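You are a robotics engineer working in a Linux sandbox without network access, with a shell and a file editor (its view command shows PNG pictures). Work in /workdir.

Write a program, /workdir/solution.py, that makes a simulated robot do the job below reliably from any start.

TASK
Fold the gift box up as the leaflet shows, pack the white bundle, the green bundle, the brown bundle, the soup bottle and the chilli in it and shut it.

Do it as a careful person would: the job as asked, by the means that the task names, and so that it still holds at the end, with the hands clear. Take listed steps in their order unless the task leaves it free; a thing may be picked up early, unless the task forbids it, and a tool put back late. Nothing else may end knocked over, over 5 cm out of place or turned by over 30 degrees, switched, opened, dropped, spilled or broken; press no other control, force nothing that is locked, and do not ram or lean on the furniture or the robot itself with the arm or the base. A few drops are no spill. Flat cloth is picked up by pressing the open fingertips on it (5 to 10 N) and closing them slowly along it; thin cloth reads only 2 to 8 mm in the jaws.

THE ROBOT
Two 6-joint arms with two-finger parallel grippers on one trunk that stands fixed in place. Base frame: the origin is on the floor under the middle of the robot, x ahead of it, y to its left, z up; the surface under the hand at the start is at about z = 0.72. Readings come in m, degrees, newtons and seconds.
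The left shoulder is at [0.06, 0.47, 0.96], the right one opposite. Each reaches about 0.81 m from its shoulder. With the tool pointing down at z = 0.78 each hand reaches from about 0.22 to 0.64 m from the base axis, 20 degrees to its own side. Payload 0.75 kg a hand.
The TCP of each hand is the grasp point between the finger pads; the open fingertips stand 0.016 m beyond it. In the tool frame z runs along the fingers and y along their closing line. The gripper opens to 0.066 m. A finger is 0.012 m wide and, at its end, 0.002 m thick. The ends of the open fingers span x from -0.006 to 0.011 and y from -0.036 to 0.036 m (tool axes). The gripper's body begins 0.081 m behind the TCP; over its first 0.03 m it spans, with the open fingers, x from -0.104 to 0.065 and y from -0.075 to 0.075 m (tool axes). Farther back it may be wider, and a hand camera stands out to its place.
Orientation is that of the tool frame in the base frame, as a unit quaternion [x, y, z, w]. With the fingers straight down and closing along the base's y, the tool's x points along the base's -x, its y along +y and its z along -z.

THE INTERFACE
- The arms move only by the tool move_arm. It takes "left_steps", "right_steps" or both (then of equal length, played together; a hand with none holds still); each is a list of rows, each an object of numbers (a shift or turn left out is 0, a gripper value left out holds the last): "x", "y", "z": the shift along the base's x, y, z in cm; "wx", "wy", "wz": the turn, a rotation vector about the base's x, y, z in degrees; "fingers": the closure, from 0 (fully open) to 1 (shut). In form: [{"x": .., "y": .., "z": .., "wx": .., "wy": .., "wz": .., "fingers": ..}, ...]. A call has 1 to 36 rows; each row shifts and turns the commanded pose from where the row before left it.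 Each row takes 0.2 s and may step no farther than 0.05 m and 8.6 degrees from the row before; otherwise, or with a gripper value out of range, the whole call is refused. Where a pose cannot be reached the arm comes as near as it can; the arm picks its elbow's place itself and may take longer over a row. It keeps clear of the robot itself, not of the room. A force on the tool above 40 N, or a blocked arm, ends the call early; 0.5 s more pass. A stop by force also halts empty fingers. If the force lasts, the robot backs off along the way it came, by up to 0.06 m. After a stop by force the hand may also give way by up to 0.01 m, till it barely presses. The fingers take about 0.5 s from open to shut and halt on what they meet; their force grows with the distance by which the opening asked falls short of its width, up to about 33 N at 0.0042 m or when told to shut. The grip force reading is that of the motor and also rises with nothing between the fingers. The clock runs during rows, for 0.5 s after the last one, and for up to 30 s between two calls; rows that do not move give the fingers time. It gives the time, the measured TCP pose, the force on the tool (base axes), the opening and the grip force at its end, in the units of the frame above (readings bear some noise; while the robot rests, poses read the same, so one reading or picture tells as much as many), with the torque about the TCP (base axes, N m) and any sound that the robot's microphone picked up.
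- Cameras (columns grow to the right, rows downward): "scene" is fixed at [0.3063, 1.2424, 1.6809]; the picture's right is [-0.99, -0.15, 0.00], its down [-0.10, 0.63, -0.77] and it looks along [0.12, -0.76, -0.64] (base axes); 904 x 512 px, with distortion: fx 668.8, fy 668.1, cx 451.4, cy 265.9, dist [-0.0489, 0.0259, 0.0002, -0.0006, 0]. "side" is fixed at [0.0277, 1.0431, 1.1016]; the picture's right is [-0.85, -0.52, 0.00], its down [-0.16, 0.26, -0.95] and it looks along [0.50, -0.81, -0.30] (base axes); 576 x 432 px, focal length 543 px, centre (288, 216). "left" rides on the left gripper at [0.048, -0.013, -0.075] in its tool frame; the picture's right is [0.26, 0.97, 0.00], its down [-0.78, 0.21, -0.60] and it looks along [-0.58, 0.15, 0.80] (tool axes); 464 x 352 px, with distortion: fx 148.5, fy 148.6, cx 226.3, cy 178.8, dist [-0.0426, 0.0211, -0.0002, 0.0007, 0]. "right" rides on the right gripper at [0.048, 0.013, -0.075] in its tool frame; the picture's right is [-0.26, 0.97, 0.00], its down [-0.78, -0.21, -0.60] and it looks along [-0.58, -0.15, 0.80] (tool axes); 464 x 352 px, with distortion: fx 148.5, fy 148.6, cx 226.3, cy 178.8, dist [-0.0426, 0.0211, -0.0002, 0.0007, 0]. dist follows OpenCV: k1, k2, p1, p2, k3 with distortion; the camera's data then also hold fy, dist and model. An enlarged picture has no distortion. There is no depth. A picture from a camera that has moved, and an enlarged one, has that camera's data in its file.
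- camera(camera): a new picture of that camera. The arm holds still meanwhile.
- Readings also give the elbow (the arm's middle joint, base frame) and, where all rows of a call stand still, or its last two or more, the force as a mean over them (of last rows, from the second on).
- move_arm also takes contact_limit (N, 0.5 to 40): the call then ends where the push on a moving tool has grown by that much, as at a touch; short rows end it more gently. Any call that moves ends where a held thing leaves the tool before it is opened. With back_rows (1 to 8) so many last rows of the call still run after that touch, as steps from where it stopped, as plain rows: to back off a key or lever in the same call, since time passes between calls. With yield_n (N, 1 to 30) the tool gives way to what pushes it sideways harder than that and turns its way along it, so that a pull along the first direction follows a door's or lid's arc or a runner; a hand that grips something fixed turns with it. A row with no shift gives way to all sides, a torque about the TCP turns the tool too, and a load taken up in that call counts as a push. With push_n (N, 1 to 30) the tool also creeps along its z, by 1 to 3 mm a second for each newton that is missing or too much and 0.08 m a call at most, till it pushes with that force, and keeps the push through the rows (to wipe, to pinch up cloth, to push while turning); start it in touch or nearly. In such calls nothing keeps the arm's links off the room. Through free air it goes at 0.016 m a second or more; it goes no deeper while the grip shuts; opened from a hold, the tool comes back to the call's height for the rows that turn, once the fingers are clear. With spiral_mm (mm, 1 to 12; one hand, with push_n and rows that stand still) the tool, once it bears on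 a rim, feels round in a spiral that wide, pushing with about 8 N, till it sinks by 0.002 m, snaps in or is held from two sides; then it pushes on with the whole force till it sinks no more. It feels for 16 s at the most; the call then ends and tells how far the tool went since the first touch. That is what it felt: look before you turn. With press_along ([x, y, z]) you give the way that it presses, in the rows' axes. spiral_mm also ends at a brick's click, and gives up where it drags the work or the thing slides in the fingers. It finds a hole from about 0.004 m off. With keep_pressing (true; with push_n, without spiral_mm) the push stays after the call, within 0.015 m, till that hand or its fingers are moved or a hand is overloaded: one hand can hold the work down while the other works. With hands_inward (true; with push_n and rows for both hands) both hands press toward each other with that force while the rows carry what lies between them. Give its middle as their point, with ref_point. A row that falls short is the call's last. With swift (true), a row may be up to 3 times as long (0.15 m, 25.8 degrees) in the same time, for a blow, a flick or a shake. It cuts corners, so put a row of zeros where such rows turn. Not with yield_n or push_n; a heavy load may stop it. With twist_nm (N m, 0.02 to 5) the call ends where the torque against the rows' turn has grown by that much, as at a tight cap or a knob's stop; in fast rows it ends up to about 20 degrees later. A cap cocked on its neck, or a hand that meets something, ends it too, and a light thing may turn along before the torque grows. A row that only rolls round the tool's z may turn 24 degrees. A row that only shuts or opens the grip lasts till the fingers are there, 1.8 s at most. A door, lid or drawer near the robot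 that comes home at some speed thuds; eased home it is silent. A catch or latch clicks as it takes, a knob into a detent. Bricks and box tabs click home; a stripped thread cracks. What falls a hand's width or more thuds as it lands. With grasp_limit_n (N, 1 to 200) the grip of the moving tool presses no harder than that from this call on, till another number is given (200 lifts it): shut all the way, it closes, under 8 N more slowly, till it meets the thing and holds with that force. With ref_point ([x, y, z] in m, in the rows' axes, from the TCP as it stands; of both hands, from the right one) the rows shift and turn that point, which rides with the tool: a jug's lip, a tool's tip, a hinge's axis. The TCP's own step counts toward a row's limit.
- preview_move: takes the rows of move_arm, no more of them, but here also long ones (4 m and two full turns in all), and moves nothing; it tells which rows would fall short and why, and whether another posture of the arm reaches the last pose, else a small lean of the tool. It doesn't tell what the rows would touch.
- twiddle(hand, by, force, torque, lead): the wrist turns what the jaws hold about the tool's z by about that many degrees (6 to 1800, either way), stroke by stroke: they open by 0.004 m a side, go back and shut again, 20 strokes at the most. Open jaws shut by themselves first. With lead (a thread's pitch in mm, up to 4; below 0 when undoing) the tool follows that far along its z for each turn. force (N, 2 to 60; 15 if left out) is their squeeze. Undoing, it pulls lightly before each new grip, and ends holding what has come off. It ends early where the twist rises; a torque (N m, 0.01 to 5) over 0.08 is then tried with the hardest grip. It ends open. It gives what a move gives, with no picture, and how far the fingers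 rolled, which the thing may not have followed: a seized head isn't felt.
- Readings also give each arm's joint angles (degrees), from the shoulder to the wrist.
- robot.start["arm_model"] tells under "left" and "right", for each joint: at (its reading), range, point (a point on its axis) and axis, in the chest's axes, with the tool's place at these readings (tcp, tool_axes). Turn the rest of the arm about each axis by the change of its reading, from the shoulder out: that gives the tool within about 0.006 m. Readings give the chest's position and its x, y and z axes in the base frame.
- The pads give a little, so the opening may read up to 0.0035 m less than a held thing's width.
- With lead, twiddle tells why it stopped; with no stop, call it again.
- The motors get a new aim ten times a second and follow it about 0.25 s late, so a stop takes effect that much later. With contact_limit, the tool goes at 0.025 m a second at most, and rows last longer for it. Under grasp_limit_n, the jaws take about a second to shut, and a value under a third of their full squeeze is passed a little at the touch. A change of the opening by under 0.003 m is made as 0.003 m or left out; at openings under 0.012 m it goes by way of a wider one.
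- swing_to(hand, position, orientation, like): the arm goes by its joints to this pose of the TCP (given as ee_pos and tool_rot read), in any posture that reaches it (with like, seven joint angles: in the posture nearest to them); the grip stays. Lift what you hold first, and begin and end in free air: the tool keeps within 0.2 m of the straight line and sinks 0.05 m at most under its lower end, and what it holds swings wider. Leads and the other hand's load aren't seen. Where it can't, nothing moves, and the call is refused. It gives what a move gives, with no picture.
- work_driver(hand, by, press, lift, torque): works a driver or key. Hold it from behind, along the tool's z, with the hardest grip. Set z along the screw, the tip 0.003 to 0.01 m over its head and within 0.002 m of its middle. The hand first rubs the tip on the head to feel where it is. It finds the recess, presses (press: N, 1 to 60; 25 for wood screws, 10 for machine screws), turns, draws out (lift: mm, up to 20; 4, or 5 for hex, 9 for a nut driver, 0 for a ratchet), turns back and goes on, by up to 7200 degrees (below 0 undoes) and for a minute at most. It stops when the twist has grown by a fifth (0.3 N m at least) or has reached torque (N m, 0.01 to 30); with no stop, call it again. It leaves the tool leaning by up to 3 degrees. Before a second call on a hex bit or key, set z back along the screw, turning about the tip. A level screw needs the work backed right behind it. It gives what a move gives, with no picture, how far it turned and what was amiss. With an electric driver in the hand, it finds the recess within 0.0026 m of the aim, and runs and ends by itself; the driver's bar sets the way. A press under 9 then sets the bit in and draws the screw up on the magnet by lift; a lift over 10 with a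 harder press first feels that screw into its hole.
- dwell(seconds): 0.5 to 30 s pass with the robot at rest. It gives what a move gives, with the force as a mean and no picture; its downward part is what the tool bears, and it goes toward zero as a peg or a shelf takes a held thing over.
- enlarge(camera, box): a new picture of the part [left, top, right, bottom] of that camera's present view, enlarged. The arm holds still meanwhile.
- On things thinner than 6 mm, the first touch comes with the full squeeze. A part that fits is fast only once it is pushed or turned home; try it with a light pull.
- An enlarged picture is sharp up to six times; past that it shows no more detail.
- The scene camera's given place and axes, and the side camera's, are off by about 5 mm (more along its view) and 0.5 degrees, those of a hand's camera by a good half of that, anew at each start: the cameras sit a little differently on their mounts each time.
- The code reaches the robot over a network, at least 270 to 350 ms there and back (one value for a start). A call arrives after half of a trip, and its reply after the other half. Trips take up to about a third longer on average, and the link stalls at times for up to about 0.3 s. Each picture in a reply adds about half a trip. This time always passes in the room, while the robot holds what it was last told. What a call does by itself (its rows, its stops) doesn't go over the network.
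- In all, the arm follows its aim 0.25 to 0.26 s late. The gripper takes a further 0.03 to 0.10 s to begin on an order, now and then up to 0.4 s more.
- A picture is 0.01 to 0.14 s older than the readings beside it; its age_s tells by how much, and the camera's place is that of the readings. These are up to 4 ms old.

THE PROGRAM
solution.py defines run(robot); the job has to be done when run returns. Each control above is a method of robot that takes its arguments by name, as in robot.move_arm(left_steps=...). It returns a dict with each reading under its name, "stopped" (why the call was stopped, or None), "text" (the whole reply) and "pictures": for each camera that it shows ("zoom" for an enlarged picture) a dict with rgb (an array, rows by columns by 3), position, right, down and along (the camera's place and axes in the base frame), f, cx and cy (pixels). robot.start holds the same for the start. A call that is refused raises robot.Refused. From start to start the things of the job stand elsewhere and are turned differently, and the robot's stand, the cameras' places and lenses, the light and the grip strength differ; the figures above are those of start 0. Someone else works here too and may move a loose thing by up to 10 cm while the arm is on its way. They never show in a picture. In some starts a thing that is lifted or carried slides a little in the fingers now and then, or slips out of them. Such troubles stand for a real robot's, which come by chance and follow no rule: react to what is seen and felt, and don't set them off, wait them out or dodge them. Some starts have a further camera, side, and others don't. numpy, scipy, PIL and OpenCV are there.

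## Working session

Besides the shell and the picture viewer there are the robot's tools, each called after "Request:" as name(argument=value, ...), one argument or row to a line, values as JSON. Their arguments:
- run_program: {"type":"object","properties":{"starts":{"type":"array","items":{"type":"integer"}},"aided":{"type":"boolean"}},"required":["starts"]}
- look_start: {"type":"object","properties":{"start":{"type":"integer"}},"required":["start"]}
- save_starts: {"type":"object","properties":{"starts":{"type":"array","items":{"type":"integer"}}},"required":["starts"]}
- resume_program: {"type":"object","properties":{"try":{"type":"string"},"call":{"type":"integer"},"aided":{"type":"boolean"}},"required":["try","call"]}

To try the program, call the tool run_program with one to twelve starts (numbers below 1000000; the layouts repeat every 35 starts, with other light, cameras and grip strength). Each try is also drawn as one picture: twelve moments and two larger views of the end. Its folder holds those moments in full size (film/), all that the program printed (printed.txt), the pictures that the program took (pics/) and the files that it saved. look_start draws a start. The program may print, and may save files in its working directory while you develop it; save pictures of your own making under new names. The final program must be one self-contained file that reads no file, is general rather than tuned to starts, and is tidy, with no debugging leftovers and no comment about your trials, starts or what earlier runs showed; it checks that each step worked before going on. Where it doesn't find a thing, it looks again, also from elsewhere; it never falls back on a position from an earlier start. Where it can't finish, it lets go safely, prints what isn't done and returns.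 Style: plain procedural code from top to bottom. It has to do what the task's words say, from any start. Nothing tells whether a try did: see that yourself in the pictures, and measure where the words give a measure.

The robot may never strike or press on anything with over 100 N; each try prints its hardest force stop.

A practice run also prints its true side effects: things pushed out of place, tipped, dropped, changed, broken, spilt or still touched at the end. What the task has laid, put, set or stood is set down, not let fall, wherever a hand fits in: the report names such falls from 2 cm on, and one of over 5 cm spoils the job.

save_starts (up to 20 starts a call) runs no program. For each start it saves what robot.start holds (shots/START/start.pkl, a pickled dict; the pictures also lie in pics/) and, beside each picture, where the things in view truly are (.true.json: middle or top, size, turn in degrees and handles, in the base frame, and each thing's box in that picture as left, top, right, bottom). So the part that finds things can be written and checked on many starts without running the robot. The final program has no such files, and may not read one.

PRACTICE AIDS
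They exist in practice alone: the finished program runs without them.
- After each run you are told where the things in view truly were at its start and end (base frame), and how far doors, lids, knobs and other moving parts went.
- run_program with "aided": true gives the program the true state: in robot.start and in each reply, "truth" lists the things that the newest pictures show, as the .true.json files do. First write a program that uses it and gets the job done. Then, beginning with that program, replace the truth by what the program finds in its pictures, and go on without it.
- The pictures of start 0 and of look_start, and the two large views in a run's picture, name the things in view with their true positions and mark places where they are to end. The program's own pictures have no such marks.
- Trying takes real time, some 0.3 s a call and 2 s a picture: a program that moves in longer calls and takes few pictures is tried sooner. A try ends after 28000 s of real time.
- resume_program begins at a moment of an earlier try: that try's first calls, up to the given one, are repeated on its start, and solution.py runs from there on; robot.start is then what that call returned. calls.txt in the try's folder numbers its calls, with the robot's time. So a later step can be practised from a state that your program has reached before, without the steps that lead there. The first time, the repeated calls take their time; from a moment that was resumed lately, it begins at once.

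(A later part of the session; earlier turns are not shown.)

Request:
run_program(
  starts=[9,6,16,3,0,11,13,19],
  aided=true,
)

```text
start 9: the program ran to its end; ended at 390 s after 197 calls; force stops 0; side effects: none; picture: runs/048_start9/film.png
truly, at the start (base frame, m): gift box middle [0.399, 0.111, 0.721], turned 15.0 degrees; white bundle middle [0.467, -0.145, 0.73], turned -7.0 degrees; gift box inside top [0.398, 0.113, 0.723], turned 15.0 degrees; green bundle middle [0.341, -0.219, 0.73], turned -3.0 degrees; brown bundle middle [0.313, -0.306, 0.73], turned 2.0 degrees; soup bottle middle [0.552, -0.236, 0.732], turned 88.0 degrees; chilli middle [0.517, -0.355, 0.733], turned 4.0 degrees; gift box left front ear middle [0.303, -0.026, 0.721], turned to -0.0 degrees (shut 90.0, open 0.0); gift box left side middle [0.275, 0.078, 0.721], turned to 0.0 degrees (shut 90.0, open 0.0); gift box front wall middle [0.427, 0.007, 0.721], turned to -0.0 degrees (shut 90.0, open 0.0); gift box wall top middle [0.435, -0.022, 0.721], turned to -0.0 degrees (shut 90.0, open 0.0); gift box inner wall middle [0.442, -0.05, 0.721], turned to -0.0 degrees (shut 90.0, open 0.0); gift box left back ear middle [0.247, 0.182, 0.721], turned to 0.0 degrees (shut 90.0, open 0.0); gift box back wall middle [0.37, 0.216, 0.721], turned to -0.0 degrees (shut 90.0, open 0.0); gift box right front ear middle [0.55, 0.041, 0.721], turned to -0.0 degrees (shut 90.0, open 0.0); gift box right side middle [0.522, 0.145, 0.721], turned to 0.0 degrees (shut 90.0, open 0.0)
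truly, at the end (base frame, m): gift box middle [0.393, 0.085, 0.722], turned 7.0 degrees; white bundle middle [0.45, -0.516, 0.73], turned -90.0 degrees; gift box inside top [0.393, 0.086, 0.723], turned 7.0 degrees; green bundle middle [0.369, -0.516, 0.73], turned -90.0 degrees; brown bundle middle [0.288, -0.522, 0.73], turned 90.0 degrees; soup bottle middle [0.529, -0.521, 0.732], turned 89.0 degrees; chilli middle [0.517, -0.355, 0.733], turned 4.0 degrees; gift box back wall middle [0.379, 0.192, 0.721], turned to 0.0 degrees (shut 90.0, open 0.0); gift box lid middle [0.366, 0.294, 0.721], turned to 0.0 degrees (shut 90.0, open 0.0); gift box right back ear middle [0.506, 0.208, 0.722], turned to 0.2 degrees (shut 90.0, open 0.0); gift box left back ear middle [0.252, 0.175, 0.722], turned to 0.0 degrees (shut 90.0, open 0.0); gift box right lid wing middle [0.482, 0.313, 0.722], turned to 0.0 degrees (shut 90.0, open 0.0); gift box right side middle [0.52, 0.101, 0.722], turned to 0.0 degrees (shut 90.0, open 0.0); gift box left lid wing middle [0.249, 0.282, 0.722], turned to 0.1 degrees (shut 90.0, open 0.0); gift box left side middle [0.266, 0.068, 0.722], turned to 0.0 degrees (shut 90.0, open 0.0); gift box lid flap middle [0.353, 0.392, 0.721], turned to -0.0 degrees (shut 90.0, open 0.0)
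truly, parts that move: gift box left front ear turns from 90 (shut) to 0 (open) degrees: -0 at the start, -0 to -0 on the way, -0 at the end; gift box left side turns from 90 (shut) to 0 (open) degrees: 0 at the start, 0 to 0 on the way, 0 at the end; gift box front wall turns from 90 (shut) to 0 (open) degrees: -0 at the start, -0 to -0 on the way, -0 at the end; gift box wall top turns from 90 (shut) to 0 (open) degrees: -0 at the start, -0 to -0 on the way, -0 at the end; gift box inner wall turns from 90 (shut) to 0 (open) degrees: -0 at the start, -0 to -0 on the way, -0 at the end; gift box left back ear turns from 90 (shut) to 0 (open) degrees: 0 at the start, 0 to 0 on the way, 0 at the end; gift box back wall turns from 90 (shut) to 0 (open) degrees: -0 at the start, -0 to -0 on the way, 0 at the end; gift box right front ear turns from 90 (shut) to 0 (open) degrees: -0 at the start, -0 to -0 on the way, -0 at the end

start 6: the program ran to its end; ended at 311 s after 153 calls; force stops 0; side effects: none; picture: runs/048_start6/film.png
truly, at the start (base frame, m): gift box middle [0.362, 0.225, 0.721], turned 11.0 degrees; white bundle middle [0.358, -0.005, 0.73], turned -174.0 degrees; gift box inside top [0.362, 0.227, 0.723], turned 11.0 degrees; green bundle middle [0.661, -0.142, 0.73], turned -67.0 degrees; brown bundle middle [0.318, -0.183, 0.73], turned 136.0 degrees; soup bottle middle [0.479, -0.271, 0.732], turned -27.0 degrees; chilli middle [0.432, -0.08, 0.733], turned 82.0 degrees; gift box front wall middle [0.382, 0.119, 0.721], turned to -0.0 degrees (shut 90.0, open 0.0); gift box wall top middle [0.387, 0.089, 0.721], turned to -0.0 degrees (shut 90.0, open 0.0); gift box left front ear middle [0.256, 0.096, 0.721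], turned to -0.0 degrees (shut 90.0, open 0.0); gift box inner wall middle [0.393, 0.06, 0.721], turned to -0.0 degrees (shut 90.0, open 0.0); gift box left side middle [0.236, 0.202, 0.721], turned to 0.0 degrees (shut 90.0, open 0.0); gift box right front ear middle [0.507, 0.143, 0.721], turned to -0.0 degrees (shut 90.0, open 0.0); gift box right side middle [0.488, 0.248, 0.721], turned to 0.0 degrees (shut 90.0, open 0.0); gift box back wall middle [0.342, 0.331, 0.721], turned to -0.0 degrees (shut 90.0, open 0.0); gift box left back ear middle [0.216, 0.307, 0.721], turned to 0.0 degrees (shut 90.0, open 0.0)
truly, at the end (base frame, m): gift box middle [0.362, 0.225, 0.721], turned 11.0 degrees; white bundle middle [0.462, -0.519, 0.73], turned -90.0 degrees; gift box inside top [0.362, 0.227, 0.723], turned 11.0 degrees; green bundle middle [0.687, -0.131, 0.73], turned -67.0 degrees; brown bundle middle [0.28, -0.516, 0.73], turned 89.0 degrees; soup bottle middle [0.341, -0.517, 0.732], turned -89.0 degrees; chilli middle [0.397, -0.518, 0.733], turned 53.0 degrees; gift box back wall middle [0.342, 0.331, 0.721], turned to -0.0 degrees (shut 90.0, open 0.0); gift box lid middle [0.323, 0.433, 0.721], turned to 0.0 degrees (shut 90.0, open 0.0); gift box right back ear middle [0.468, 0.354, 0.721], turned to 0.0 degrees (shut 90.0, open 0.0); gift box right lid wing middle [0.438, 0.457, 0.721], turned to 0.0 degrees (shut 90.0, open 0.0); gift box left back ear middle [0.216, 0.307, 0.721], turned to 0.0 degrees (shut 90.0, open 0.0); gift box left lid wing middle [0.207, 0.415, 0.721], turned to 0.0 degrees (shut 90.0, open 0.0); gift box right side middle [0.488, 0.248, 0.721], turned to 0.0 degrees (shut 90.0, open 0.0); gift box lid flap middle [0.305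, 0.53, 0.721], turned to 0.0 degrees (shut 90.0, open 0.0); gift box left side middle [0.236, 0.202, 0.721], turned to 0.0 degrees (shut 90.0, open 0.0)
truly, parts that move: gift box front wall turns from 90 (shut) to 0 (open) degrees: -0 at the start, -0 to -0 on the way, -0 at the end; gift box wall top turns from 90 (shut) to 0 (open) degrees: -0 at the start, -0 to -0 on the way, -0 at the end; gift box left front ear turns from 90 (shut) to 0 (open) degrees: -0 at the start, -0 to -0 on the way, -0 at the end; gift box inner wall turns from 90 (shut) to 0 (open) degrees: -0 at the start, -0 to -0 on the way, -0 at the end; gift box left side turns from 90 (shut) to 0 (open) degrees: 0 at the start, 0 to 0 on the way, 0 at the end; gift box right front ear turns from 90 (shut) to 0 (open) degrees: -0 at the start, -0 to -0 on the way, -0 at the end; gift box right side turns from 90 (shut) to 0 (open) degrees: 0 at the start, 0 to 0 on the way, 0 at the end; gift box back wall turns from 90 (shut) to 0 (open) degrees: -0 at the start, -0 to -0 on the way, -0 at the end

start 16: the program ran to its end; ended at 754 s after 341 calls; force stops 0; side effects: none; picture: runs/048_start16/film.png
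truly, at the start (base frame, m): gift box middle [0.383, 0.34, 0.721], turned 12.0 degrees; white bundle middle [0.361, 0.064, 0.73], turned 19.0 degrees; gift box inside top [0.382, 0.341, 0.723], turned 12.0 degrees; green bundle middle [0.329, -0.133, 0.73], turned -118.0 degrees; brown bundle middle [0.502, -0.109, 0.73], turned -118.0 degrees; soup bottle middle [0.514, 0.054, 0.732], turned 25.0 degrees; chilli middle [0.556, 0.129, 0.733], turned 54.0 degrees; gift box right side middle [0.508, 0.366, 0.721], turned to 0.0 degrees (shut 90.0, open 0.0); gift box right back ear middle [0.486, 0.471, 0.721], turned to 0.0 degrees (shut 90.0, open 0.0); gift box back wall middle [0.361, 0.446, 0.721], turned to -0.0 degrees (shut 90.0, open 0.0); leaflet middle [0.687, 0.416, 0.853], turned -80.0 degrees; gift box right front ear middle [0.53, 0.261, 0.721], turned to -0.0 degrees (shut 90.0, open 0.0); gift box front wall middle [0.405, 0.234, 0.721], turned to -0.0 degrees (shut 90.0, open 0.0); gift box wall top middle [0.411, 0.204, 0.721], turned to -0.0 degrees (shut 90.0, open 0.0); gift box right lid wing middle [0.454, 0.574, 0.721], turned to 0.0 degrees (shut 90.0, open 0.0); gift box inner wall middle [0.417, 0.176, 0.721], turned to -0.0 degrees (shut 90.0, open 0.0)
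truly, at the end (base frame, m): gift box middle [0.376, 0.089, 0.722], turned 6.0 degrees; white bundle middle [0.41, -0.523, 0.73], turned 90.0 degrees; gift box inside top [0.376, 0.09, 0.723], turned 6.0 degrees; green bundle middle [0.289, -0.521, 0.73], turned -90.0 degrees; brown bundle middle [0.349, -0.523, 0.73], turned -90.0 degrees; soup bottle middle [0.473, -0.522, 0.732], turned -90.0 degrees; chilli middle [0.53, -0.476, 0.733], turned -50.0 degrees; gift box left side middle [0.249, 0.075, 0.722], turned to 0.1 degrees (shut 90.0, open 0.0); gift box left front ear middle [0.26, -0.032, 0.722], turned to 0.0 degrees (shut 90.0, open 0.0); gift box left back ear middle [0.237, 0.182, 0.722], turned to 0.1 degrees (shut 90.0, open 0.0); gift box front wall middle [0.388, -0.019, 0.722], turned to 0.1 degrees (shut 90.0, open 0.0); gift box back wall middle [0.365, 0.196, 0.722], turned to -0.0 degrees (shut 90.0, open 0.0); gift box wall top middle [0.391, -0.049, 0.722], turned to 0.0 degrees (shut 90.0, open 0.0); gift box inner wall middle [0.394, -0.078, 0.722], turned to 0.0 degrees (shut 90.0, open 0.0); gift box left lid wing middle [0.237, 0.29, 0.722], turned to 0.1 degrees (shut 90.0, open 0.0); gift box lid middle [0.354, 0.299, 0.721], turned to 0.0 degrees (shut 90.0, open 0.0)
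truly, parts that move: gift box right side turns from 90 (shut) to 0 (open) degrees: 0 at the start, 0 to 41.8 on the way, 16.7 at the end; gift box right back ear turns from 90 (shut) to 0 (open) degrees: 0 at the start, 0 to 0.2 on the way, 0.2 at the end; gift box back wall turns from 90 (shut) to 0 (open) degrees: -0 at the start, -0 to 0.1 on the way, -0 at the end; gift box right front ear turns from 90 (shut) to 0 (open) degrees: -0 at the start, -0 to -0 on the way, 0 at the end; gift box front wall turns from 90 (shut) to 0 (open) degrees: -0 at the start, -0 to 0.1 on the way, 0.1 at the end; gift box wall top turns from 90 (shut) to 0 (open) degrees: -0 at the start, -0 to -0 on the way, 0 at the end; gift box right lid wing turns from 90 (shut) to 0 (open) degrees: 0 at the start, 0 to 0.1 on the way, 0.1 at the end; gift box inner wall turns from 90 (shut) to 0 (open) degrees: -0 at the start, -0 to -0 on the way, 0 at the end

start 3: the program ran to its end; ended at 412 s after 217 calls; force stops 0; side effects: none; picture: runs/048_start3/film.png
truly, at the start (base frame, m): gift box middle [0.444, 0.152, 0.721], turned 18.0 degrees; white bundle middle [0.369, -0.107, 0.73], turned 6.0 degrees; gift box inside top [0.443, 0.154, 0.723], turned 18.0 degrees; green bundle middle [0.427, -0.221, 0.73], turned 30.0 degrees; brown bundle middle [0.512, -0.362, 0.73], turned 178.0 degrees; soup bottle middle [0.59, -0.063, 0.732], turned -156.0 degrees; chilli middle [0.703, -0.207, 0.733], turned 43.0 degrees; gift box left side middle [0.322, 0.113, 0.721], turned to 0.0 degrees (shut 90.0, open 0.0); gift box back wall middle [0.411, 0.255, 0.721], turned to -0.0 degrees (shut 90.0, open 0.0); gift box left back ear middle [0.29, 0.216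, 0.721], turned to 0.0 degrees (shut 90.0, open 0.0); gift box front wall middle [0.477, 0.049, 0.721], turned to -0.0 degrees (shut 90.0, open 0.0); gift box left front ear middle [0.354, 0.011, 0.721], turned to -0.0 degrees (shut 90.0, open 0.0); gift box wall top middle [0.486, 0.02, 0.721], turned to -0.0 degrees (shut 90.0, open 0.0); gift box inner wall middle [0.495, -0.008, 0.721], turned to -0.0 degrees (shut 90.0, open 0.0); gift box right side middle [0.566, 0.191, 0.721], turned to 0.0 degrees (shut 90.0, open 0.0); gift box right back ear middle [0.534, 0.293, 0.721], turned to 0.0 degrees (shut 90.0, open 0.0)
truly, at the end (base frame, m): gift box middle [0.395, 0.091, 0.722], turned 10.0 degrees; white bundle middle [0.373, -0.52, 0.73], turned 90.0 degrees; gift box inside top [0.395, 0.093, 0.723], turned 10.0 degrees; green bundle middle [0.292, -0.516, 0.73], turned 90.0 degrees; brown bundle middle [0.512, -0.362, 0.73], turned 178.0 degrees; soup bottle middle [0.453, -0.519, 0.732], turned -90.0 degrees; chilli middle [0.532, -0.522, 0.733], turned 102.0 degrees; gift box back wall middle [0.377, 0.198, 0.722], turned to -0.0 degrees (shut 90.0, open 0.0); gift box lid middle [0.359, 0.299, 0.721], turned to 0.0 degrees (shut 90.0, open 0.0); gift box right back ear middle [0.503, 0.219, 0.722], turned to 0.1 degrees (shut 90.0, open 0.0); gift box left back ear middle [0.251, 0.175, 0.722], turned to 0.1 degrees (shut 90.0, open 0.0); gift box right lid wing middle [0.474, 0.323, 0.722], turned to 0.1 degrees (shut 90.0, open 0.0); gift box right side middle [0.522, 0.114, 0.722], turned to 0.0 degrees (shut 90.0, open 0.0); gift box left lid wing middle [0.242, 0.282, 0.722], turned to 0.1 degrees (shut 90.0, open 0.0); gift box left side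 middle [0.269, 0.069, 0.722], turned to 0.0 degrees (shut 90.0, open 0.0); gift box lid flap middle [0.342, 0.396, 0.721], turned to -0.0 degrees (shut 90.0, open 0.0)
truly, parts that move: gift box left side turns from 90 (shut) to 0 (open) degrees: 0 at the start, 0 to 0 on the way, 0 at the end; gift box back wall turns from 90 (shut) to 0 (open) degrees: -0 at the start, -0 to -0 on the way, -0 at the end; gift box left back ear turns from 90 (shut) to 0 (open) degrees: 0 at the start, 0 to 0.1 on the way, 0.1 at the end; gift box front wall turns from 90 (shut) to 0 (open) degrees: -0 at the start, -0 to -0 on the way, -0 at the end; gift box left front ear turns from 90 (shut) to 0 (open) degrees: -0 at the start, -0 to -0 on the way, -0 at the end; gift box wall top turns from 90 (shut) to 0 (open) degrees: -0 at the start, -0 to -0 on the way, -0 at the end; gift box inner wall turns from 90 (shut) to 0 (open) degrees: -0 at the start, -0 to -0 on the way, -0 at the end; gift box right side turns from 90 (shut) to 0 (open) degrees: 0 at the start, 0 to 0 on the way, 0 at the end

start 0: the program ran to its end; ended at 441 s after 226 calls; force stops 0; side effects: none; picture: runs/048_start0/film.png
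truly, at the start (base frame, m): gift box middle [0.428, 0.296, 0.721], turned -25.0 degrees; white bundle middle [0.436, -0.002, 0.73], turned -22.0 degrees; gift box inside top [0.429, 0.297, 0.723], turned -25.0 degrees; green bundle middle [0.61, -0.14, 0.73], turned -101.0 degrees; brown bundle middle [0.433, -0.108, 0.73], turned 0.0 degrees; soup bottle middle [0.397, -0.23, 0.732], turned -173.0 degrees; chilli middle [0.51, -0.209, 0.733], turned -7.0 degrees; gift box inner wall middle [0.359, 0.143, 0.721], turned to -0.0 degrees (shut 90.0, open 0.0); gift box wall top middle [0.371, 0.17, 0.721], turned to -0.0 degrees (shut 90.0, open 0.0); gift box front wall middle [0.383, 0.197, 0.721], turned to -0.0 degrees (shut 90.0, open 0.0); gift box right front ear middle [0.5, 0.145, 0.721], turned to -0.0 degrees (shut 90.0, open 0.0); gift box left front ear middle [0.267, 0.251, 0.721], turned to -0.0 degrees (shut 90.0, open 0.0); gift box right side middle [0.545, 0.242, 0.721], turned to 0.0 degrees (shut 90.0, open 0.0); gift box left side middle [0.312, 0.349, 0.721], turned to 0.0 degrees (shut 90.0, open 0.0); gift box back wall middle [0.473, 0.394, 0.721], turned to -0.0 degrees (shut 90.0, open 0.0); gift box right back ear middle [0.589, 0.34, 0.721], turned to 0.0 degrees (shut 90.0, open 0.0)
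truly, at the end (base frame, m): gift box middle [0.379, 0.08, 0.722], turned -5.0 degrees; white bundle middle [0.534, -0.512, 0.73], turned -90.0 degrees; gift box inside top [0.38, 0.081, 0.723], turned -5.0 degrees; green bundle middle [0.294, -0.38, 0.73], turned 90.0 degrees; brown bundle middle [0.396, -0.511, 0.73], turned -90.0 degrees; soup bottle middle [0.29, -0.519, 0.732], turned -179.0 degrees; chilli middle [0.469, -0.516, 0.733], turned -37.0 degrees; gift box back wall middle [0.389, 0.188, 0.721], turned to 0.0 degrees (shut 90.0, open 0.0); gift box lid middle [0.398, 0.29, 0.721], turned to 0.0 degrees (shut 90.0, open 0.0); gift box right back ear middle [0.517, 0.175, 0.722], turned to 0.1 degrees (shut 90.0, open 0.0); gift box left back ear middle [0.262, 0.198, 0.722], turned to 0.1 degrees (shut 90.0, open 0.0); gift box right lid wing middle [0.516, 0.283, 0.722], turned to 0.1 degrees (shut 90.0, open 0.0); gift box right side middle [0.507, 0.068, 0.722], turned to 0.0 degrees (shut 90.0, open 0.0); gift box left lid wing middle [0.282, 0.304, 0.722], turned to 0.1 degrees (shut 90.0, open 0.0); gift box left side middle [0.252, 0.091, 0.722], turned to 0.0 degrees (shut 90.0, open 0.0); gift box lid flap middle [0.407, 0.388, 0.721], turned to 0.0 degrees (shut 90.0, open 0.0)
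truly, parts that move: gift box inner wall turns from 90 (shut) to 0 (open) degrees: -0 at the start, -0 to -0 on the way, -0 at the end; gift box wall top turns from 90 (shut) to 0 (open) degrees: -0 at the start, -0 to -0 on the way, -0 at the end; gift box front wall turns from 90 (shut) to 0 (open) degrees: -0 at the start, -0 to -0 on the way, 0 at the end; gift box right front ear turns from 90 (shut) to 0 (open) degrees: -0 at the start, -0 to -0 on the way, -0 at the end; gift box left front ear turns from 90 (shut) to 0 (open) degrees: -0 at the start, -0 to -0 on the way, -0 at the end; gift box right side turns from 90 (shut) to 0 (open) degrees: 0 at the start, 0 to 0 on the way, 0 at the end; gift box left side turns from 90 (shut) to 0 (open) degrees: 0 at the start, 0 to 0 on the way, 0 at the end; gift box back wall turns from 90 (shut) to 0 (open) degrees: -0 at the start, -0 to -0 on the way, 0 at the end

start 11: the program ran to its end; ended at 390 s after 194 calls; force stops 0; side effects: none; picture: runs/048_start11/film.png
truly, at the start (base frame, m): gift box middle [0.418, 0.134, 0.721], turned -30.0 degrees; white bundle middle [0.46, -0.124, 0.73], turned -3.0 degrees; gift box inside top [0.419, 0.136, 0.723], turned -30.0 degrees; green bundle middle [0.512, -0.406, 0.73], turned 12.0 degrees; brown bundle middle [0.364, -0.271, 0.73], turned -141.0 degrees; soup bottle middle [0.599, -0.291, 0.732], turned -38.0 degrees; chilli middle [0.546, -0.189, 0.733], turned -116.0 degrees; gift box front wall middle [0.364, 0.04, 0.721], turned to -0.0 degrees (shut 90.0, open 0.0); gift box wall top middle [0.349, 0.014, 0.721], turned to -0.0 degrees (shut 90.0, open 0.0); gift box right side middle [0.529, 0.071, 0.721], turned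 to 0.0 degrees (shut 90.0, open 0.0); gift box left side middle [0.306, 0.198, 0.721], turned to 0.0 degrees (shut 90.0, open 0.0); gift box back wall middle [0.471, 0.229, 0.721], turned to -0.0 degrees (shut 90.0, open 0.0); gift box inner wall middle [0.335, -0.011, 0.721], turned to -0.0 degrees (shut 90.0, open 0.0); gift box right front ear middle [0.476, -0.022, 0.721], turned to -0.0 degrees (shut 90.0, open 0.0); gift box left front ear middle [0.253, 0.104, 0.721], turned to -0.0 degrees (shut 90.0, open 0.0); gift box right back ear middle [0.582, 0.165, 0.721], turned to 0.0 degrees (shut 90.0, open 0.0)
truly, at the end (base frame, m): gift box middle [0.389, 0.08, 0.722], turned -1.0 degrees; white bundle middle [0.342, -0.521, 0.73], turned -90.0 degrees; gift box inside top [0.389, 0.082, 0.723], turned -1.0 degrees; green bundle middle [0.512, -0.406, 0.73], turned 12.0 degrees; brown bundle middle [0.282, -0.518, 0.73], turned -90.0 degrees; soup bottle middle [0.599, -0.291, 0.732], turned -38.0 degrees; chilli middle [0.401, -0.522, 0.733], turned -145.0 degrees; gift box back wall middle [0.391, 0.189, 0.721], turned to 0.0 degrees (shut 90.0, open 0.0); gift box lid middle [0.392, 0.292, 0.721], turned to 0.0 degrees (shut 90.0, open 0.0); gift box right back ear middle [0.519, 0.186, 0.722], turned to 0.1 degrees (shut 90.0, open 0.0); gift box left back ear middle [0.263, 0.19, 0.722], turned to 0.1 degrees (shut 90.0, open 0.0); gift box right lid wing middle [0.51, 0.293, 0.722], turned to 0.1 degrees (shut 90.0, open 0.0); gift box right side middle [0.517, 0.078, 0.722], turned to 0.0 degrees (shut 90.0, open 0.0); gift box left lid wing middle [0.275, 0.297, 0.722], turned to 0.1 degrees (shut 90.0, open 0.0); gift box left side middle [0.261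, 0.083, 0.722], turned to 0.1 degrees (shut 90.0, open 0.0); gift box lid flap middle [0.394, 0.39, 0.721], turned to -0.0 degrees (shut 90.0, open 0.0)
truly, parts that move: gift box front wall turns from 90 (shut) to 0 (open) degrees: -0 at the start, -0 to -0 on the way, -0 at the end; gift box wall top turns from 90 (shut) to 0 (open) degrees: -0 at the start, -0 to -0 on the way, -0 at the end; gift box right side turns from 90 (shut) to 0 (open) degrees: 0 at the start, 0 to 0 on the way, 0 at the end; gift box left side turns from 90 (shut) to 0 (open) degrees: 0 at the start, 0 to 0.1 on the way, 0.1 at the end; gift box back wall turns from 90 (shut) to 0 (open) degrees: -0 at the start, -0 to -0 on the way, 0 at the end; gift box inner wall turns from 90 (shut) to 0 (open) degrees: -0 at the start, -0 to -0 on the way, -0 at the end; gift box right front ear turns from 90 (shut) to 0 (open) degrees: -0 at the start, -0 to -0 on the way, -0 at the end; gift box left front ear turns from 90 (shut) to 0 (open) degrees: -0 at the start, -0 to -0 on the way, -0 at the end

start 13: the program ran to its end; ended at 362 s after 174 calls; force stops 0; side effects: none; picture: runs/048_start13/film.png
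truly, at the start (base frame, m): gift box middle [0.381, 0.266, 0.721], turned 14.0 degrees; white bundle middle [0.307, -0.016, 0.73], turned 3.0 degrees; gift box inside top [0.381, 0.268, 0.723], turned 14.0 degrees; green bundle middle [0.351, -0.13, 0.73], turned 13.0 degrees; brown bundle middle [0.518, -0.241, 0.73], turned 20.0 degrees; soup bottle middle [0.581, -0.023, 0.732], turned -36.0 degrees; chilli middle [0.517, -0.121, 0.733], turned -148.0 degrees; gift box front wall middle [0.407, 0.161, 0.721], turned to -0.0 degrees (shut 90.0, open 0.0); gift box wall top middle [0.414, 0.132, 0.721], turned to -0.0 degrees (shut 90.0, open 0.0); gift box inner wall middle [0.421, 0.103, 0.721], turned to -0.0 degrees (shut 90.0, open 0.0); gift box left front ear middle [0.282, 0.132, 0.721], turned to -0.0 degrees (shut 90.0, open 0.0); gift box left side middle [0.257, 0.236, 0.721], turned to 0.0 degrees (shut 90.0, open 0.0); gift box right front ear middle [0.531, 0.192, 0.721], turned to -0.0 degrees (shut 90.0, open 0.0); gift box right side middle [0.506, 0.296, 0.721], turned to 0.0 degrees (shut 90.0, open 0.0); gift box back wall middle [0.356, 0.371, 0.721], turned to -0.0 degrees (shut 90.0, open 0.0); gift box left back ear middle [0.232, 0.341, 0.721], turned to 0.0 degrees (shut 90.0, open 0.0)
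truly, at the end (base frame, m): gift box middle [0.381, 0.266, 0.721], turned 14.0 degrees; white bundle middle [0.37, -0.519, 0.73], turned 90.0 degrees; gift box inside top [0.381, 0.268, 0.723], turned 14.0 degrees; green bundle middle [0.29, -0.52, 0.73], turned 90.0 degrees; brown bundle middle [0.453, -0.522, 0.73], turned 90.0 degrees; soup bottle middle [0.589, -0.014, 0.732], turned -36.0 degrees; chilli middle [0.517, -0.509, 0.733], turned 79.0 degrees; gift box back wall middle [0.356, 0.371, 0.721], turned to -0.0 degrees (shut 90.0, open 0.0); gift box inner wall middle [0.421, 0.103, 0.721], turned to -0.0 degrees (shut 90.0, open 0.0); gift box lid middle [0.332, 0.472, 0.721], turned to 0.0 degrees (shut 90.0, open 0.0); gift box left back ear middle [0.232, 0.341, 0.721], turned to 0.0 degrees (shut 90.0, open 0.0); gift box right front ear middle [0.531, 0.192, 0.721], turned to -0.0 degrees (shut 90.0, open 0.0); gift box right back ear middle [0.48, 0.401, 0.721], turned to 0.0 degrees (shut 90.0, open 0.0); gift box wall top middle [0.414, 0.132, 0.721], turned to -0.0 degrees (shut 90.0, open 0.0); gift box left side middle [0.257, 0.236, 0.721], turned to 0.0 degrees (shut 90.0, open 0.0); gift box left lid wing middle [0.217, 0.447, 0.721], turned to 0.0 degrees (shut 90.0, open 0.0)
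truly, parts that move: gift box front wall turns from 90 (shut) to 0 (open) degrees: -0 at the start, -0 to -0 on the way, -0 at the end; gift box wall top turns from 90 (shut) to 0 (open) degrees: -0 at the start, -0 to -0 on the way, -0 at the end; gift box inner wall turns from 90 (shut) to 0 (open) degrees: -0 at the start, -0 to -0 on the way, -0 at the end; gift box left front ear turns from 90 (shut) to 0 (open) degrees: -0 at the start, -0 to -0 on the way, -0 at the end; gift box left side turns from 90 (shut) to 0 (open) degrees: 0 at the start, 0 to 0 on the way, 0 at the end; gift box right front ear turns from 90 (shut) to 0 (open) degrees: -0 at the start, -0 to -0 on the way, -0 at the end; gift box right side turns from 90 (shut) to 0 (open) degrees: 0 at the start, 0 to 0 on the way, 0 at the end; gift box back wall turns from 90 (shut) to 0 (open) degrees: -0 at the start, -0 to -0 on the way, -0 at the end

start 19: the program ran to its end; ended at 265 s after 115 calls; force stops 0; side effects: none; picture: runs/048_start19/film.png
truly, at the start (base frame, m): gift box middle [0.35, 0.23, 0.721], turned 16.0 degrees; white bundle middle [0.394, -0.033, 0.73], turned 17.0 degrees; gift box inside top [0.35, 0.232, 0.723], turned 16.0 degrees; green bundle middle [0.362, -0.106, 0.73], turned -4.0 degrees; brown bundle middle [0.402, -0.234, 0.73], turned 57.0 degrees; soup bottle middle [0.586, 0.027, 0.732], turned -14.0 degrees; chilli middle [0.52, -0.135, 0.733], turned 33.0 degrees; gift box front wall middle [0.38, 0.126, 0.721], turned to -0.0 degrees (shut 90.0, open 0.0); gift box wall top middle [0.388, 0.097, 0.721], turned to -0.0 degrees (shut 90.0, open 0.0); gift box right side middle [0.473, 0.266, 0.721], turned to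 0.0 degrees (shut 90.0, open 0.0); gift box left side middle [0.227, 0.195, 0.721], turned to 0.0 degrees (shut 90.0, open 0.0); gift box back wall middle [0.32, 0.334, 0.721], turned to -0.0 degrees (shut 90.0, open 0.0); gift box inner wall middle [0.396, 0.069, 0.721], turned to -0.0 degrees (shut 90.0, open 0.0); gift box right front ear middle [0.503, 0.162, 0.721], turned to -0.0 degrees (shut 90.0, open 0.0); gift box left front ear middle [0.257, 0.092, 0.721], turned to -0.0 degrees (shut 90.0, open 0.0); gift box right back ear middle [0.444, 0.369, 0.721], turned to 0.0 degrees (shut 90.0, open 0.0)
truly, at the end (base frame, m): gift box middle [0.35, 0.23, 0.721], turned 16.0 degrees; white bundle middle [0.394, -0.033, 0.73], turned 17.0 degrees; gift box inside top [0.35, 0.232, 0.723], turned 16.0 degrees; green bundle middle [0.362, -0.106, 0.73], turned -4.0 degrees; brown bundle middle [0.402, -0.234, 0.73], turned 57.0 degrees; soup bottle middle [0.586, 0.027, 0.732], turned -14.0 degrees; chilli middle [0.52, -0.135, 0.733], turned 33.0 degrees; gift box back wall middle [0.32, 0.334, 0.721], turned to -0.0 degrees (shut 90.0, open 0.0); gift box right back ear middle [0.444, 0.369, 0.721], turned to 0.0 degrees (shut 90.0, open 0.0); gift box lid middle [0.292, 0.433, 0.721], turned to -0.0 degrees (shut 90.0, open 0.0); gift box right lid wing middle [0.404, 0.469, 0.721], turned to 0.0 degrees (shut 90.0, open 0.0); gift box right side middle [0.473, 0.266, 0.721], turned to 0.0 degrees (shut 90.0, open 0.0); gift box left back ear middle [0.198, 0.299, 0.721], turned to 0.0 degrees (shut 90.0, open 0.0); gift box left lid wing middle [0.178, 0.404, 0.721], turned to 0.0 degrees (shut 90.0, open 0.0); gift box lid flap middle [0.265, 0.528,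 0.721], turned to 0.0 degrees (shut 90.0, open 0.0); gift box left side middle [0.227, 0.195, 0.721], turned to 0.0 degrees (shut 90.0, open 0.0)
truly, parts that move: gift box front wall turns from 90 (shut) to 0 (open) degrees: -0 at the start, -0 to -0 on the way, -0 at the end; gift box wall top turns from 90 (shut) to 0 (open) degrees: -0 at the start, -0 to -0 on the way, -0 at the end; gift box right side turns from 90 (shut) to 0 (open) degrees: 0 at the start, 0 to 0 on the way, 0 at the end; gift box left side turns from 90 (shut) to 0 (open) degrees: 0 at the start, 0 to 0 on the way, 0 at the end; gift box back wall turns from 90 (shut) to 0 (open) degrees: -0 at the start, -0 to -0 on the way, -0 at the end; gift box inner wall turns from 90 (shut) to 0 (open) degrees: -0 at the start, -0 to -0 on the way, -0 at the end; gift box right front ear turns from 90 (shut) to 0 (open) degrees: -0 at the start, -0 to -0 on the way, -0 at the end; gift box left front ear turns from 90 (shut) to 0 (open) degrees: -0 at the start, -0 to -0 on the way, -0 at the end
```

```bash
cd /workdir/runs; for s in 9 6 16 3 0 11 13 19; do echo "-- $s"; tail -1 048_start$s/out.txt | cut -c1-250; grep ' cal ' 048_start$s/out.txt; done; cut -c1-180 048_start9/out.txt
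```

```text
-- 9
FAIL 197 Trouble("the box can't be slid into place") steps:1334 raise_sides:1026 slide:913 [393,85,7,t0]
39 cal 0.8 [6, 6] [403.2 111.6  15.2] [4.2 0.6 0. ] [ 1.1 -3.  -5.1] [ 0.4 -2.2 -1.4]
-- 6
FAIL 153 Trouble('the right arm cannot reach where it has to go') steps:1334 clear_table:873 bring:848 take:795 move:276 require:25 
39 cal 0.9 [6, 6] [370.2 225.6  10.4] [8.2 0.6 0. ] [ 2.5 -1.4 -5.9] [-1.1  0.2 -1.4]
-- 16
FAIL 341 Trouble('the left arm was stopped on its way') steps:1334 raise_sides:1030 pry:937 move:277 play:1290 play:246 require:25 [376,89,6,t0]
39 cal 0.9 [6, 6] [382.5 344.5  12.1] [-0.5  4.5  0. ] [-0.2  1.1  1.3] [-3.2 -1.   2.8]
290 cal 1.0 [12, 11] [394.6  86.1   2.9] [-0.4  1.1  0. ] [-0.7  1.3  1.3] [-3.5 -1.   4.9]
-- 3
FAIL 217 Trouble("the box can't be slid into place") steps:1334 raise_sides:1026 slide:913 [395,91,10,t0]
39 cal 0.9 [6, 6] [451.9 147.5  17. ] [ 7.9 -4.5  0. ] [5.4 1.  1.6] [ 1.5 -3.1  0. ]
-- 0
FAIL 226 Trouble("the box can't be slid into place") steps:1334 raise_sides:1026 slide:913 [379,80,-5,t0]
39 cal 0.8 [6, 6] [430.2 295.1 -25. ] [ 2.2 -0.9  0. ] [-0.3 -1.5  2. ] [ 2.1 -0.3 -2.8]
-- 11
FAIL 194 Trouble("the box can't be slid into place") steps:1334 raise_sides:1026 slide:913 
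39 cal 0.9 [6, 6] [420.1 136.  -29.4] [2.1 2.  0. ] [ 2.1  0.3 -2. ] [-2.5 -1.2  3.6]
-- 13
FAIL 174 Trouble('the right arm cannot reach where it has to go') steps:1334 clear_table:873 bring:848 take:796 move:276 require:25 
39 cal 0.8 [6, 6] [390.4 259.8  12.9] [ 9.4 -6.2  0. ] [ 2.   0.8 -1.4] [-1.2  1.6 -1.2]
-- 19
FAIL 115 Trouble("the flat box can't be made out") steps:1334 look_around:1207 calibrate:647 [350,230,16,t0]
== look_around 0 t0
39 cal 0.8 [6, 6] [403.2 111.6  15.2] [4.2 0.6 0. ] [ 1.1 -3.  -5.1] [ 0.4 -2.2 -1.4]
== clear_table 58 t134
61 plan right brown bundle [ 317. -305.    2.] [2. 0. 0.] [ 290. -520.   90.]
68 take:9 R(-190 -380 7.8) e(2 0 -1) f(-1 0 3) w22.8 [399,111,15,t0]
73 set_down:6 R(-275 -580 8.7) e(0 0 0) f(0 0 1) w29.6 
75 bring:25 R(-274 -580 110.6) e(1 0 1) f(0 0 -2) w65.7 
77 plan right green bundle [ 345. -218.   -3.] [-3.  0.  0.] [ 370. -520.  -90.]
84 take:9 R(-142 -302 7.5) e(0 1 -1) f(0 0 2) w22.8 
89 set_down:6 R(-195 -601 8.6) e(2 -1 0) f(-1 0 2) w29.6 
91 bring:25 R(-196 -601 109.6) e(1 0 0) f(-1 0 1) w65.7 
93 plan right white bundle [ 471. -144.   -7.] [-7.  0.  0.] [ 450. -520.  -90.]
100 take:9 R(1 -263 9.3) e(2 2 0) f(-1 -1 0) w22.8 
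105 set_down:6 R(-118 -624 9.7) e(2 -2 1) f(0 0 -1) w29.6 
107 bring:25 R(-119 -622 110.4) e(1 0 0) f(0 0 0) w65.7 
109 plan right soup bottle [ 556. -235.   88.] [88.  0.  0.] [ 530. -520.   90.]
116 take:9 R(60 -374 9.6) e(3 1 1) f(-1 0 0) w31.5 
121 set_down:6 R(-42 -643 9.2) e(1 0 0) f(-1 0 0) w38.8 
123 bring:25 R(-42 -643 110.7) e(1 0 1) f(-1 0 0) w65.7 
== raise_sides 129 t284
132 slide:3 see l 160/0.98 [ 0.  -0.   0.2] 
135 hold:2 see l 159/0.98 [-0.1 -0.   0.1] 
137 hold:4 L(15 108 4.5) e(0 0 2) f(0 0 -2) w66.1 
138 hold:5 L(16 107 4.6) e(1 0 1) f(1 -1 -17) w66.1 
139 slide:13 L(25 120 4.7) e(9 13 0) f(-1 -3 -15) w65.7 [413,93,13,t0]
140 slide:14 L(20 108 5.0) e(13 14 0) f(-2 -4 -16) w65.7 [409,80,13,t0]
141 slide:15 L(20 107 5.0) e(0 0 1) f(0 0 -2) w66.1 
145 slide:3 see l 160/0.98 [ 0.5 -1.1 -0.4] 
148 hold:2 see l 161/0.97 [ 0.2 -1.2 -0.4] 
150 hold:4 L(16 107 4.9) e(1 -1 2) f(1 -1 -4) w66.1 
151 hold:5 L(16 107 4.7) e(0 0 1) f(0 0 -15) w65.7 
152 slide:13 L(27 122 4.8) e(11 15 0) f(-2 -4 -15) w65.7 [407,91,9,t0]
153 slide:14 L(20 107 4.8) e(14 15 0) f(-2 -4 -16) w65.4 [401,76,8,t0]
154 slide:15 L(20 106 4.7) e(0 0 1) f(1 -1 -2) w65.7 [401,75,8,t0]
158 slide:3 see l 165/0.96 [ 0.9 -1.   0.4] 
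161 slide:3 see l 161/0.96 [ 1.1 -1.   0.5] 
164 hold:2 see l 160/0.96 [ 1.4 -1.   0.6] 
166 hold:4 L(16 108 4.9) e(1 0 2) f(0 -1 -3) w65.7 [400,76,8,t0]
167 hold:5 L(17 107 4.7) e(1 0 1) f(1 -1 -16) w65.4 [401,75,8,t0]
168 slide:13 L(17 104 4.9) e(-1 -3 0) f(0 1 -14) w65.7 [395,82,8,t0]
169 slide:14 L(16 105 4.7) e(-2 -5 0) f(0 1 -14) w65.7 [394,84,8,t0]
170 slide:15 L(16 105 4.6) e(0 0 1) f(0 0 -1) w65.7 
174 slide:3 see l 162/0.97 [ 0.1 -0.7 -0. ] 
177 hold:2 see l 162/0.98 [ 0.  -0.3 -0.1] 
179 hold:4 L(16 107 4.7) e(1 -1 2) f(0 0 -2) w65.7 
180 hold:5 L(16 107 4.8) e(0 0 1) f(1 -1 -17) w65.4 
181 slide:13 L(16 107 4.8) e(0 0 0) f(0 0 -15) w65.7 [394,83,8,t0]
182 slide:14 L(16 107 4.8) e(1 1 0) f(0 0 -14) w65.7 
183 slide:15 L(17 107 4.8) e(0 0 1) f(0 0 -2) w66.1 
187 slide:3 see l 163/0.96 [ 0.7 -1.4 -0.2] 
190 hold:2 see l 160/0.96 [ 0.5 -0.9 -0.3] 
192 hold:4 L(15 108 4.8) e(0 0 2) f(1 -1 -3) w65.7 
193 hold:5 L(16 107 4.7) e(1 0 1) f(0 0 -15) w65.7 [395,83,8,t0]
194 slide:13 L(16 106 4.9) e(0 -2 0) f(-1 1 -13) w65.7 [394,84,8,t0]
195 slide:14 L(15 106 4.9) e(0 -3 0) f(-1 1 -13) w65.7 [393,84,7,t0]
196 slide:15 L(15 106 4.8) e(0 0 1) f(1 -1 -2) w66.1 
FAIL 197 Trouble("the box can't be slid into place") steps:1334 raise_sides:1026 slide:913 [393,85,7,t0]
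```

```bash
cd /workdir/runs; for s in 3 0 11; do echo "-- $s"; sed -n '/== raise_sides/,$p' 048_start$s/out.txt | grep -E 'slide:1[34]|hold:5' | cut -c1-180 | head -8; done; echo; sed -n '/== raise_sides/,$p' 048_start16/out.txt | grep -v -E 'hold:[24]|slide:(3|15)' | cut -c1-200; grep -n -A22 'def drag\|def slide' /workdir/dev/*.py | cut -d- -f3- | head -70
```

```text
-- 3
158 hold:5 L(15 108 4.7) e(1 0 1) f(0 0 -16) w65.5 
159 slide:13 L(27 125 4.5) e(11 16 0) f(-2 -4 -15) w66.1 [411,108,11,t0]
160 slide:14 L(17 106 4.6) e(13 14 0) f(-2 -4 -15) w66.1 [403,88,10,t0]
174 hold:5 L(16 108 4.3) e(1 0 1) f(0 0 -15) w65.8 
175 slide:13 L(20 105 4.6) e(4 -3 0) f(-2 1 -13) w65.5 [400,89,10,t0]
176 slide:14 L(15 109 4.7) e(4 -1 0) f(-2 2 -12) w65.5 [395,93,10,t0]
187 hold:5 L(16 108 4.4) e(0 0 1) f(0 -1 -16) w66.1 
188 slide:13 L(17 113 4.4) e(1 5 0) f(0 -1 -15) w65.5 
-- 0
156 hold:5 L(15 109 2.8) e(0 0 0) f(0 0 -13) w65.6 
158 slide:13 L(25 125 3.4) e(11 16 1) f(-1 -4 -16) w66.0 [375,120,-19,t0]
159 slide:14 L(16 108 3.8) e(12 15 1) f(-1 -4 -16) w65.6 [368,103,-19,t0]
173 hold:5 L(17 110 3.4) e(2 0 1) f(0 0 -15) w65.4 
175 slide:13 L(27 126 3.4) e(10 16 0) f(-1 -4 -16) w66.0 [375,104,-13,t0]
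176 slide:14 L(19 109 3.7) e(13 15 0) f(-2 -4 -15) w65.6 [370,88,-13,t0]
190 hold:5 L(16 109 3.5) e(0 0 1) f(0 0 -15) w66.0 
191 slide:13 L(25 125 3.6) e(8 16 0) f(-1 -4 -15) w66.0 [376,101,-10,t0]
-- 11
124 hold:5 L(17 108 4.7) e(0 0 1) f(0 0 -15) w65.9 
126 slide:13 L(28 126 4.3) e(11 18 0) f(-2 -4 -14) w65.9 [368,118,-24,t0]
127 slide:14 L(18 107 4.4) e(12 17 0) f(-3 -3 -14) w65.3 [361,99,-24,t0]
141 hold:5 L(17 107 4.2) e(2 0 1) f(-1 0 -14) w65.5 
143 slide:13 L(27 123 4.3) e(10 16 0) f(-1 -4 -15) w65.9 [375,109,-15,t0]
144 slide:14 L(21 107 4.2) e(14 16 0) f(-2 -4 -15) w65.9 [370,94,-15,t0]
158 hold:5 L(17 106 4.4) e(0 0 1) f(1 0 -15) w65.9 
159 slide:13 L(28 122 4.0) e(11 16 0) f(-2 -4 -14) w65.9 [378,102,-10,t0]

== raise_sides 167 t380
176 hold:5 L(17 107 3.0) e(0 0 1) f(0 0 -16) w66.0 
177 slide:13 L(26 125 4.3) e(9 17 1) f(-2 -4 -16) w65.6 [398,109,3,t0]
178 slide:14 L(20 106 4.4) e(13 16 1) f(-2 -4 -16) w64.9 [394,91,2,t0]
192 hold:5 L(16 109 4.2) e(1 0 1) f(0 0 -14) w65.4 [396,90,2,t0]
193 slide:13 L(23 117 4.6) e(7 8 0) f(-2 -1 -14) w65.3 [396,88,3,t0]
194 slide:14 L(23 116 4.5) e(14 15 0) f(-2 -4 -15) w64.8 [396,87,3,t0]
208 hold:5 L(15 107 4.4) e(0 0 1) f(0 0 -15) w65.5 
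209 slide:13 L(21 114 4.3) e(6 7 0) f(-1 -1 -14) w64.9 [394,86,3,t0]
210 slide:14 L(21 114 4.2) e(12 13 0) f(-3 -3 -14) w65.0 
290 cal 1.0 [12, 11] [394.6  86.1   2.9] [-0.4  1.1  0. ] [-0.7  1.3  1.3] [-3.5 -1.   4.9]
293 pry:11 see l 97/0.99 [-0.2  0.6 -0.1] 
296 pry:14 L(128 44 1.8) e(0 -1 1) f(0 0 -1) w65.6 [395,85,3,t0]
297 pry:15 L(129 44 1.1) e(2 0 0) f(0 0 -21) w63.4 
298 pry:16 L(130 44 1.3) e(2 -1 0) f(0 0 -21) w56.6 [398,84,3,t0]
299 pry:23 L(111 47 3.9) e(-13 4 -15) f(1 0 -12) w0.0 [404,85,4,t0]
303 pry:11 see l 98/0.99 [-0.2  0.3 -0.1] 
306 pry:14 L(130 43 3.2) e(3 -2 3) f(-1 1 -1) w64.6 [393,86,4,t0]
307 pry:15 L(132 43 1.3) e(2 0 -1) f(-1 1 -18) w62.5 
308 pry:16 L(134 43 1.1) e(3 -1 -1) f(-2 2 -18) w50.6 [397,86,4,t0]
309 pry:23 L(117 47 3.4) e(-12 4 -14) f(2 0 -13) w0.0 [401,88,4,t0]
313 pry:11 see l 93/0.99 [ 0.8  0.5 -0.2] 
316 pry:11 see l 94/0.98 [ 0.8  0.6 -0.1] 
319 pry:14 L(129 44 4.0) e(1 -1 2) f(0 0 -2) w64.9 [386,88,5,t0] FS1
320 pry:15 L(129 45 1.6) e(0 1 -1) f(-1 1 -18) w66.0 
321 pry:16 L(127 44 1.3) e(-2 0 -2) f(0 0 -19) w57.7 [388,88,5,t0]
322 pry:23 L(110 46 7.1) e(-11 2 -12) f(2 -1 -13) w10.5 [393,88,6,t0] FS4
326 pry:11 see l 92/0.98 [ 1.5  0.  -0.6] 
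329 pry:11 see l 97/1.00 [ 1.2  1.3 -0.6] 
332 pry:14 L(129 43 2.4) e(2 -2 1) f(0 0 -1) w64.3 [377,89,6,t0]
333 pry:15 L(130 43 1.1) e(1 0 0) f(0 0 -20) w63.3 
334 pry:16 L(130 42 1.2) e(1 -1 0) f(1 -1 -21) w55.1 [381,89,5,t0] FS5
335 pry:23 L(124 43 18.1) e(-1 0 -1) f(1 -1 -20) w50.1 [380,88,6,t0] FS42
339 pry:11 see l 119/0.98 [ 1.4 -0.8  0.2] 
341 ! ["left hand out of reach, approached as far as the arm can: row 2 (row 2: the arm would meet the robot's body; short by 0.012 m and 0.0 degrees)"]
FAIL 341 Trouble('the left arm was stopped on its way') steps:1334 raise_sides:1030 pry:937 move:277 play:1290 play:246 require:25 [376,89,6,t0]
/workdir/dev/fold.py:47:def slide(goal):
    h='left'; R=ori(-90); b=S['b']
    for attempt in range(4):
        sync(); P=(0,108); a=np.array([b[k] for k in goal]); d=np.array(list(goal.values()))-a
        if np.hypot(*d[:2])<.006 and abs(d[2])<2.5: return
        swing(h,at((*P,70),R,OPEN)); move(h,at((*P,15),R)); move(h,at((*P,3),R),step=3,free=False); press(h,14,tag=''); P=finger(h)
        n=2*int(np.ceil(abs(d[2])/8)) if abs(d[2])>2 else 1; way=[]
        for i in range(1,n+1):
            b.update(zip(goal,a+d*i/n+[0,.05*((n-i)%2),0])); way.append(at(P,R,F=-14*UP))
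        move(h,*way,step=12,turn=3,free=False,tag='slide')
        move(h,at(P+(P-finger(h))*[1,1,0],R,F=-14*UP),step=5,free=False,tag='slide'); press(h,0,tag=''); rise(h,60,tag='slid')

def carry(h,name,P,yaw,z=9,w=48,pitch=0):
    T=S['truth'][name]; C=local(np.array(T['centre'])); R=ori((T['yaw']-S['b']['yaw']+90)%180-90)@ry(pitch); Q=ori(yaw)@ry(pitch)
    swing(h,at((*C[:2],100),R,w)); move(h,at((*C[:2],30),R)); move(h,at((*C[:2],9),R),step=10); grip(h,0,12); rise(h,100)
    swing(h,at((*P,100),Q)); move(h,at((*P,z+30),Q)); move(h,at((*P,z),Q),step=10,tag='put'); grip(h,width(h)+6,tag=''); rise(h,100)
def front(h='right',u=60):
    ray=lambda a:np.array([0,-np.cos(np.radians(a)),np.sin(np.radians(a))])
    F,T,I=np.array([u,-81.5,1.5]),np.array([u,-81.5,54.7]),np.array([u,-74.7,54.7]); R=ori(0,0,-42)
    swing(h,at((u,-207,70),R,0)); move(h,at((u,-207,5),R),step=15); move(h,at((u,-188,4),R),step=5,tag='under')
    move(h,*[at(F+np.interp(a,[0,60],[104,92])*ray(a),R,F=1.5*ray(max(a,45)+90)) for a in np.linspace(5,88,16)],step=10,free=False,tag='up')
    R=ori(0,0,-25)
    move(h,at(T+40*ray(95),R,0,F=1.5*ray(190)),at(T+40*ray(110),R,56,28,F=2*ray(200)),*[at(T+40*ray(a),R,y=28,F=3*ray(a+90)) for a in np.linspace(120,177,6)],step=6,free=False,tag='over',grasp_limit_n=200)
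```

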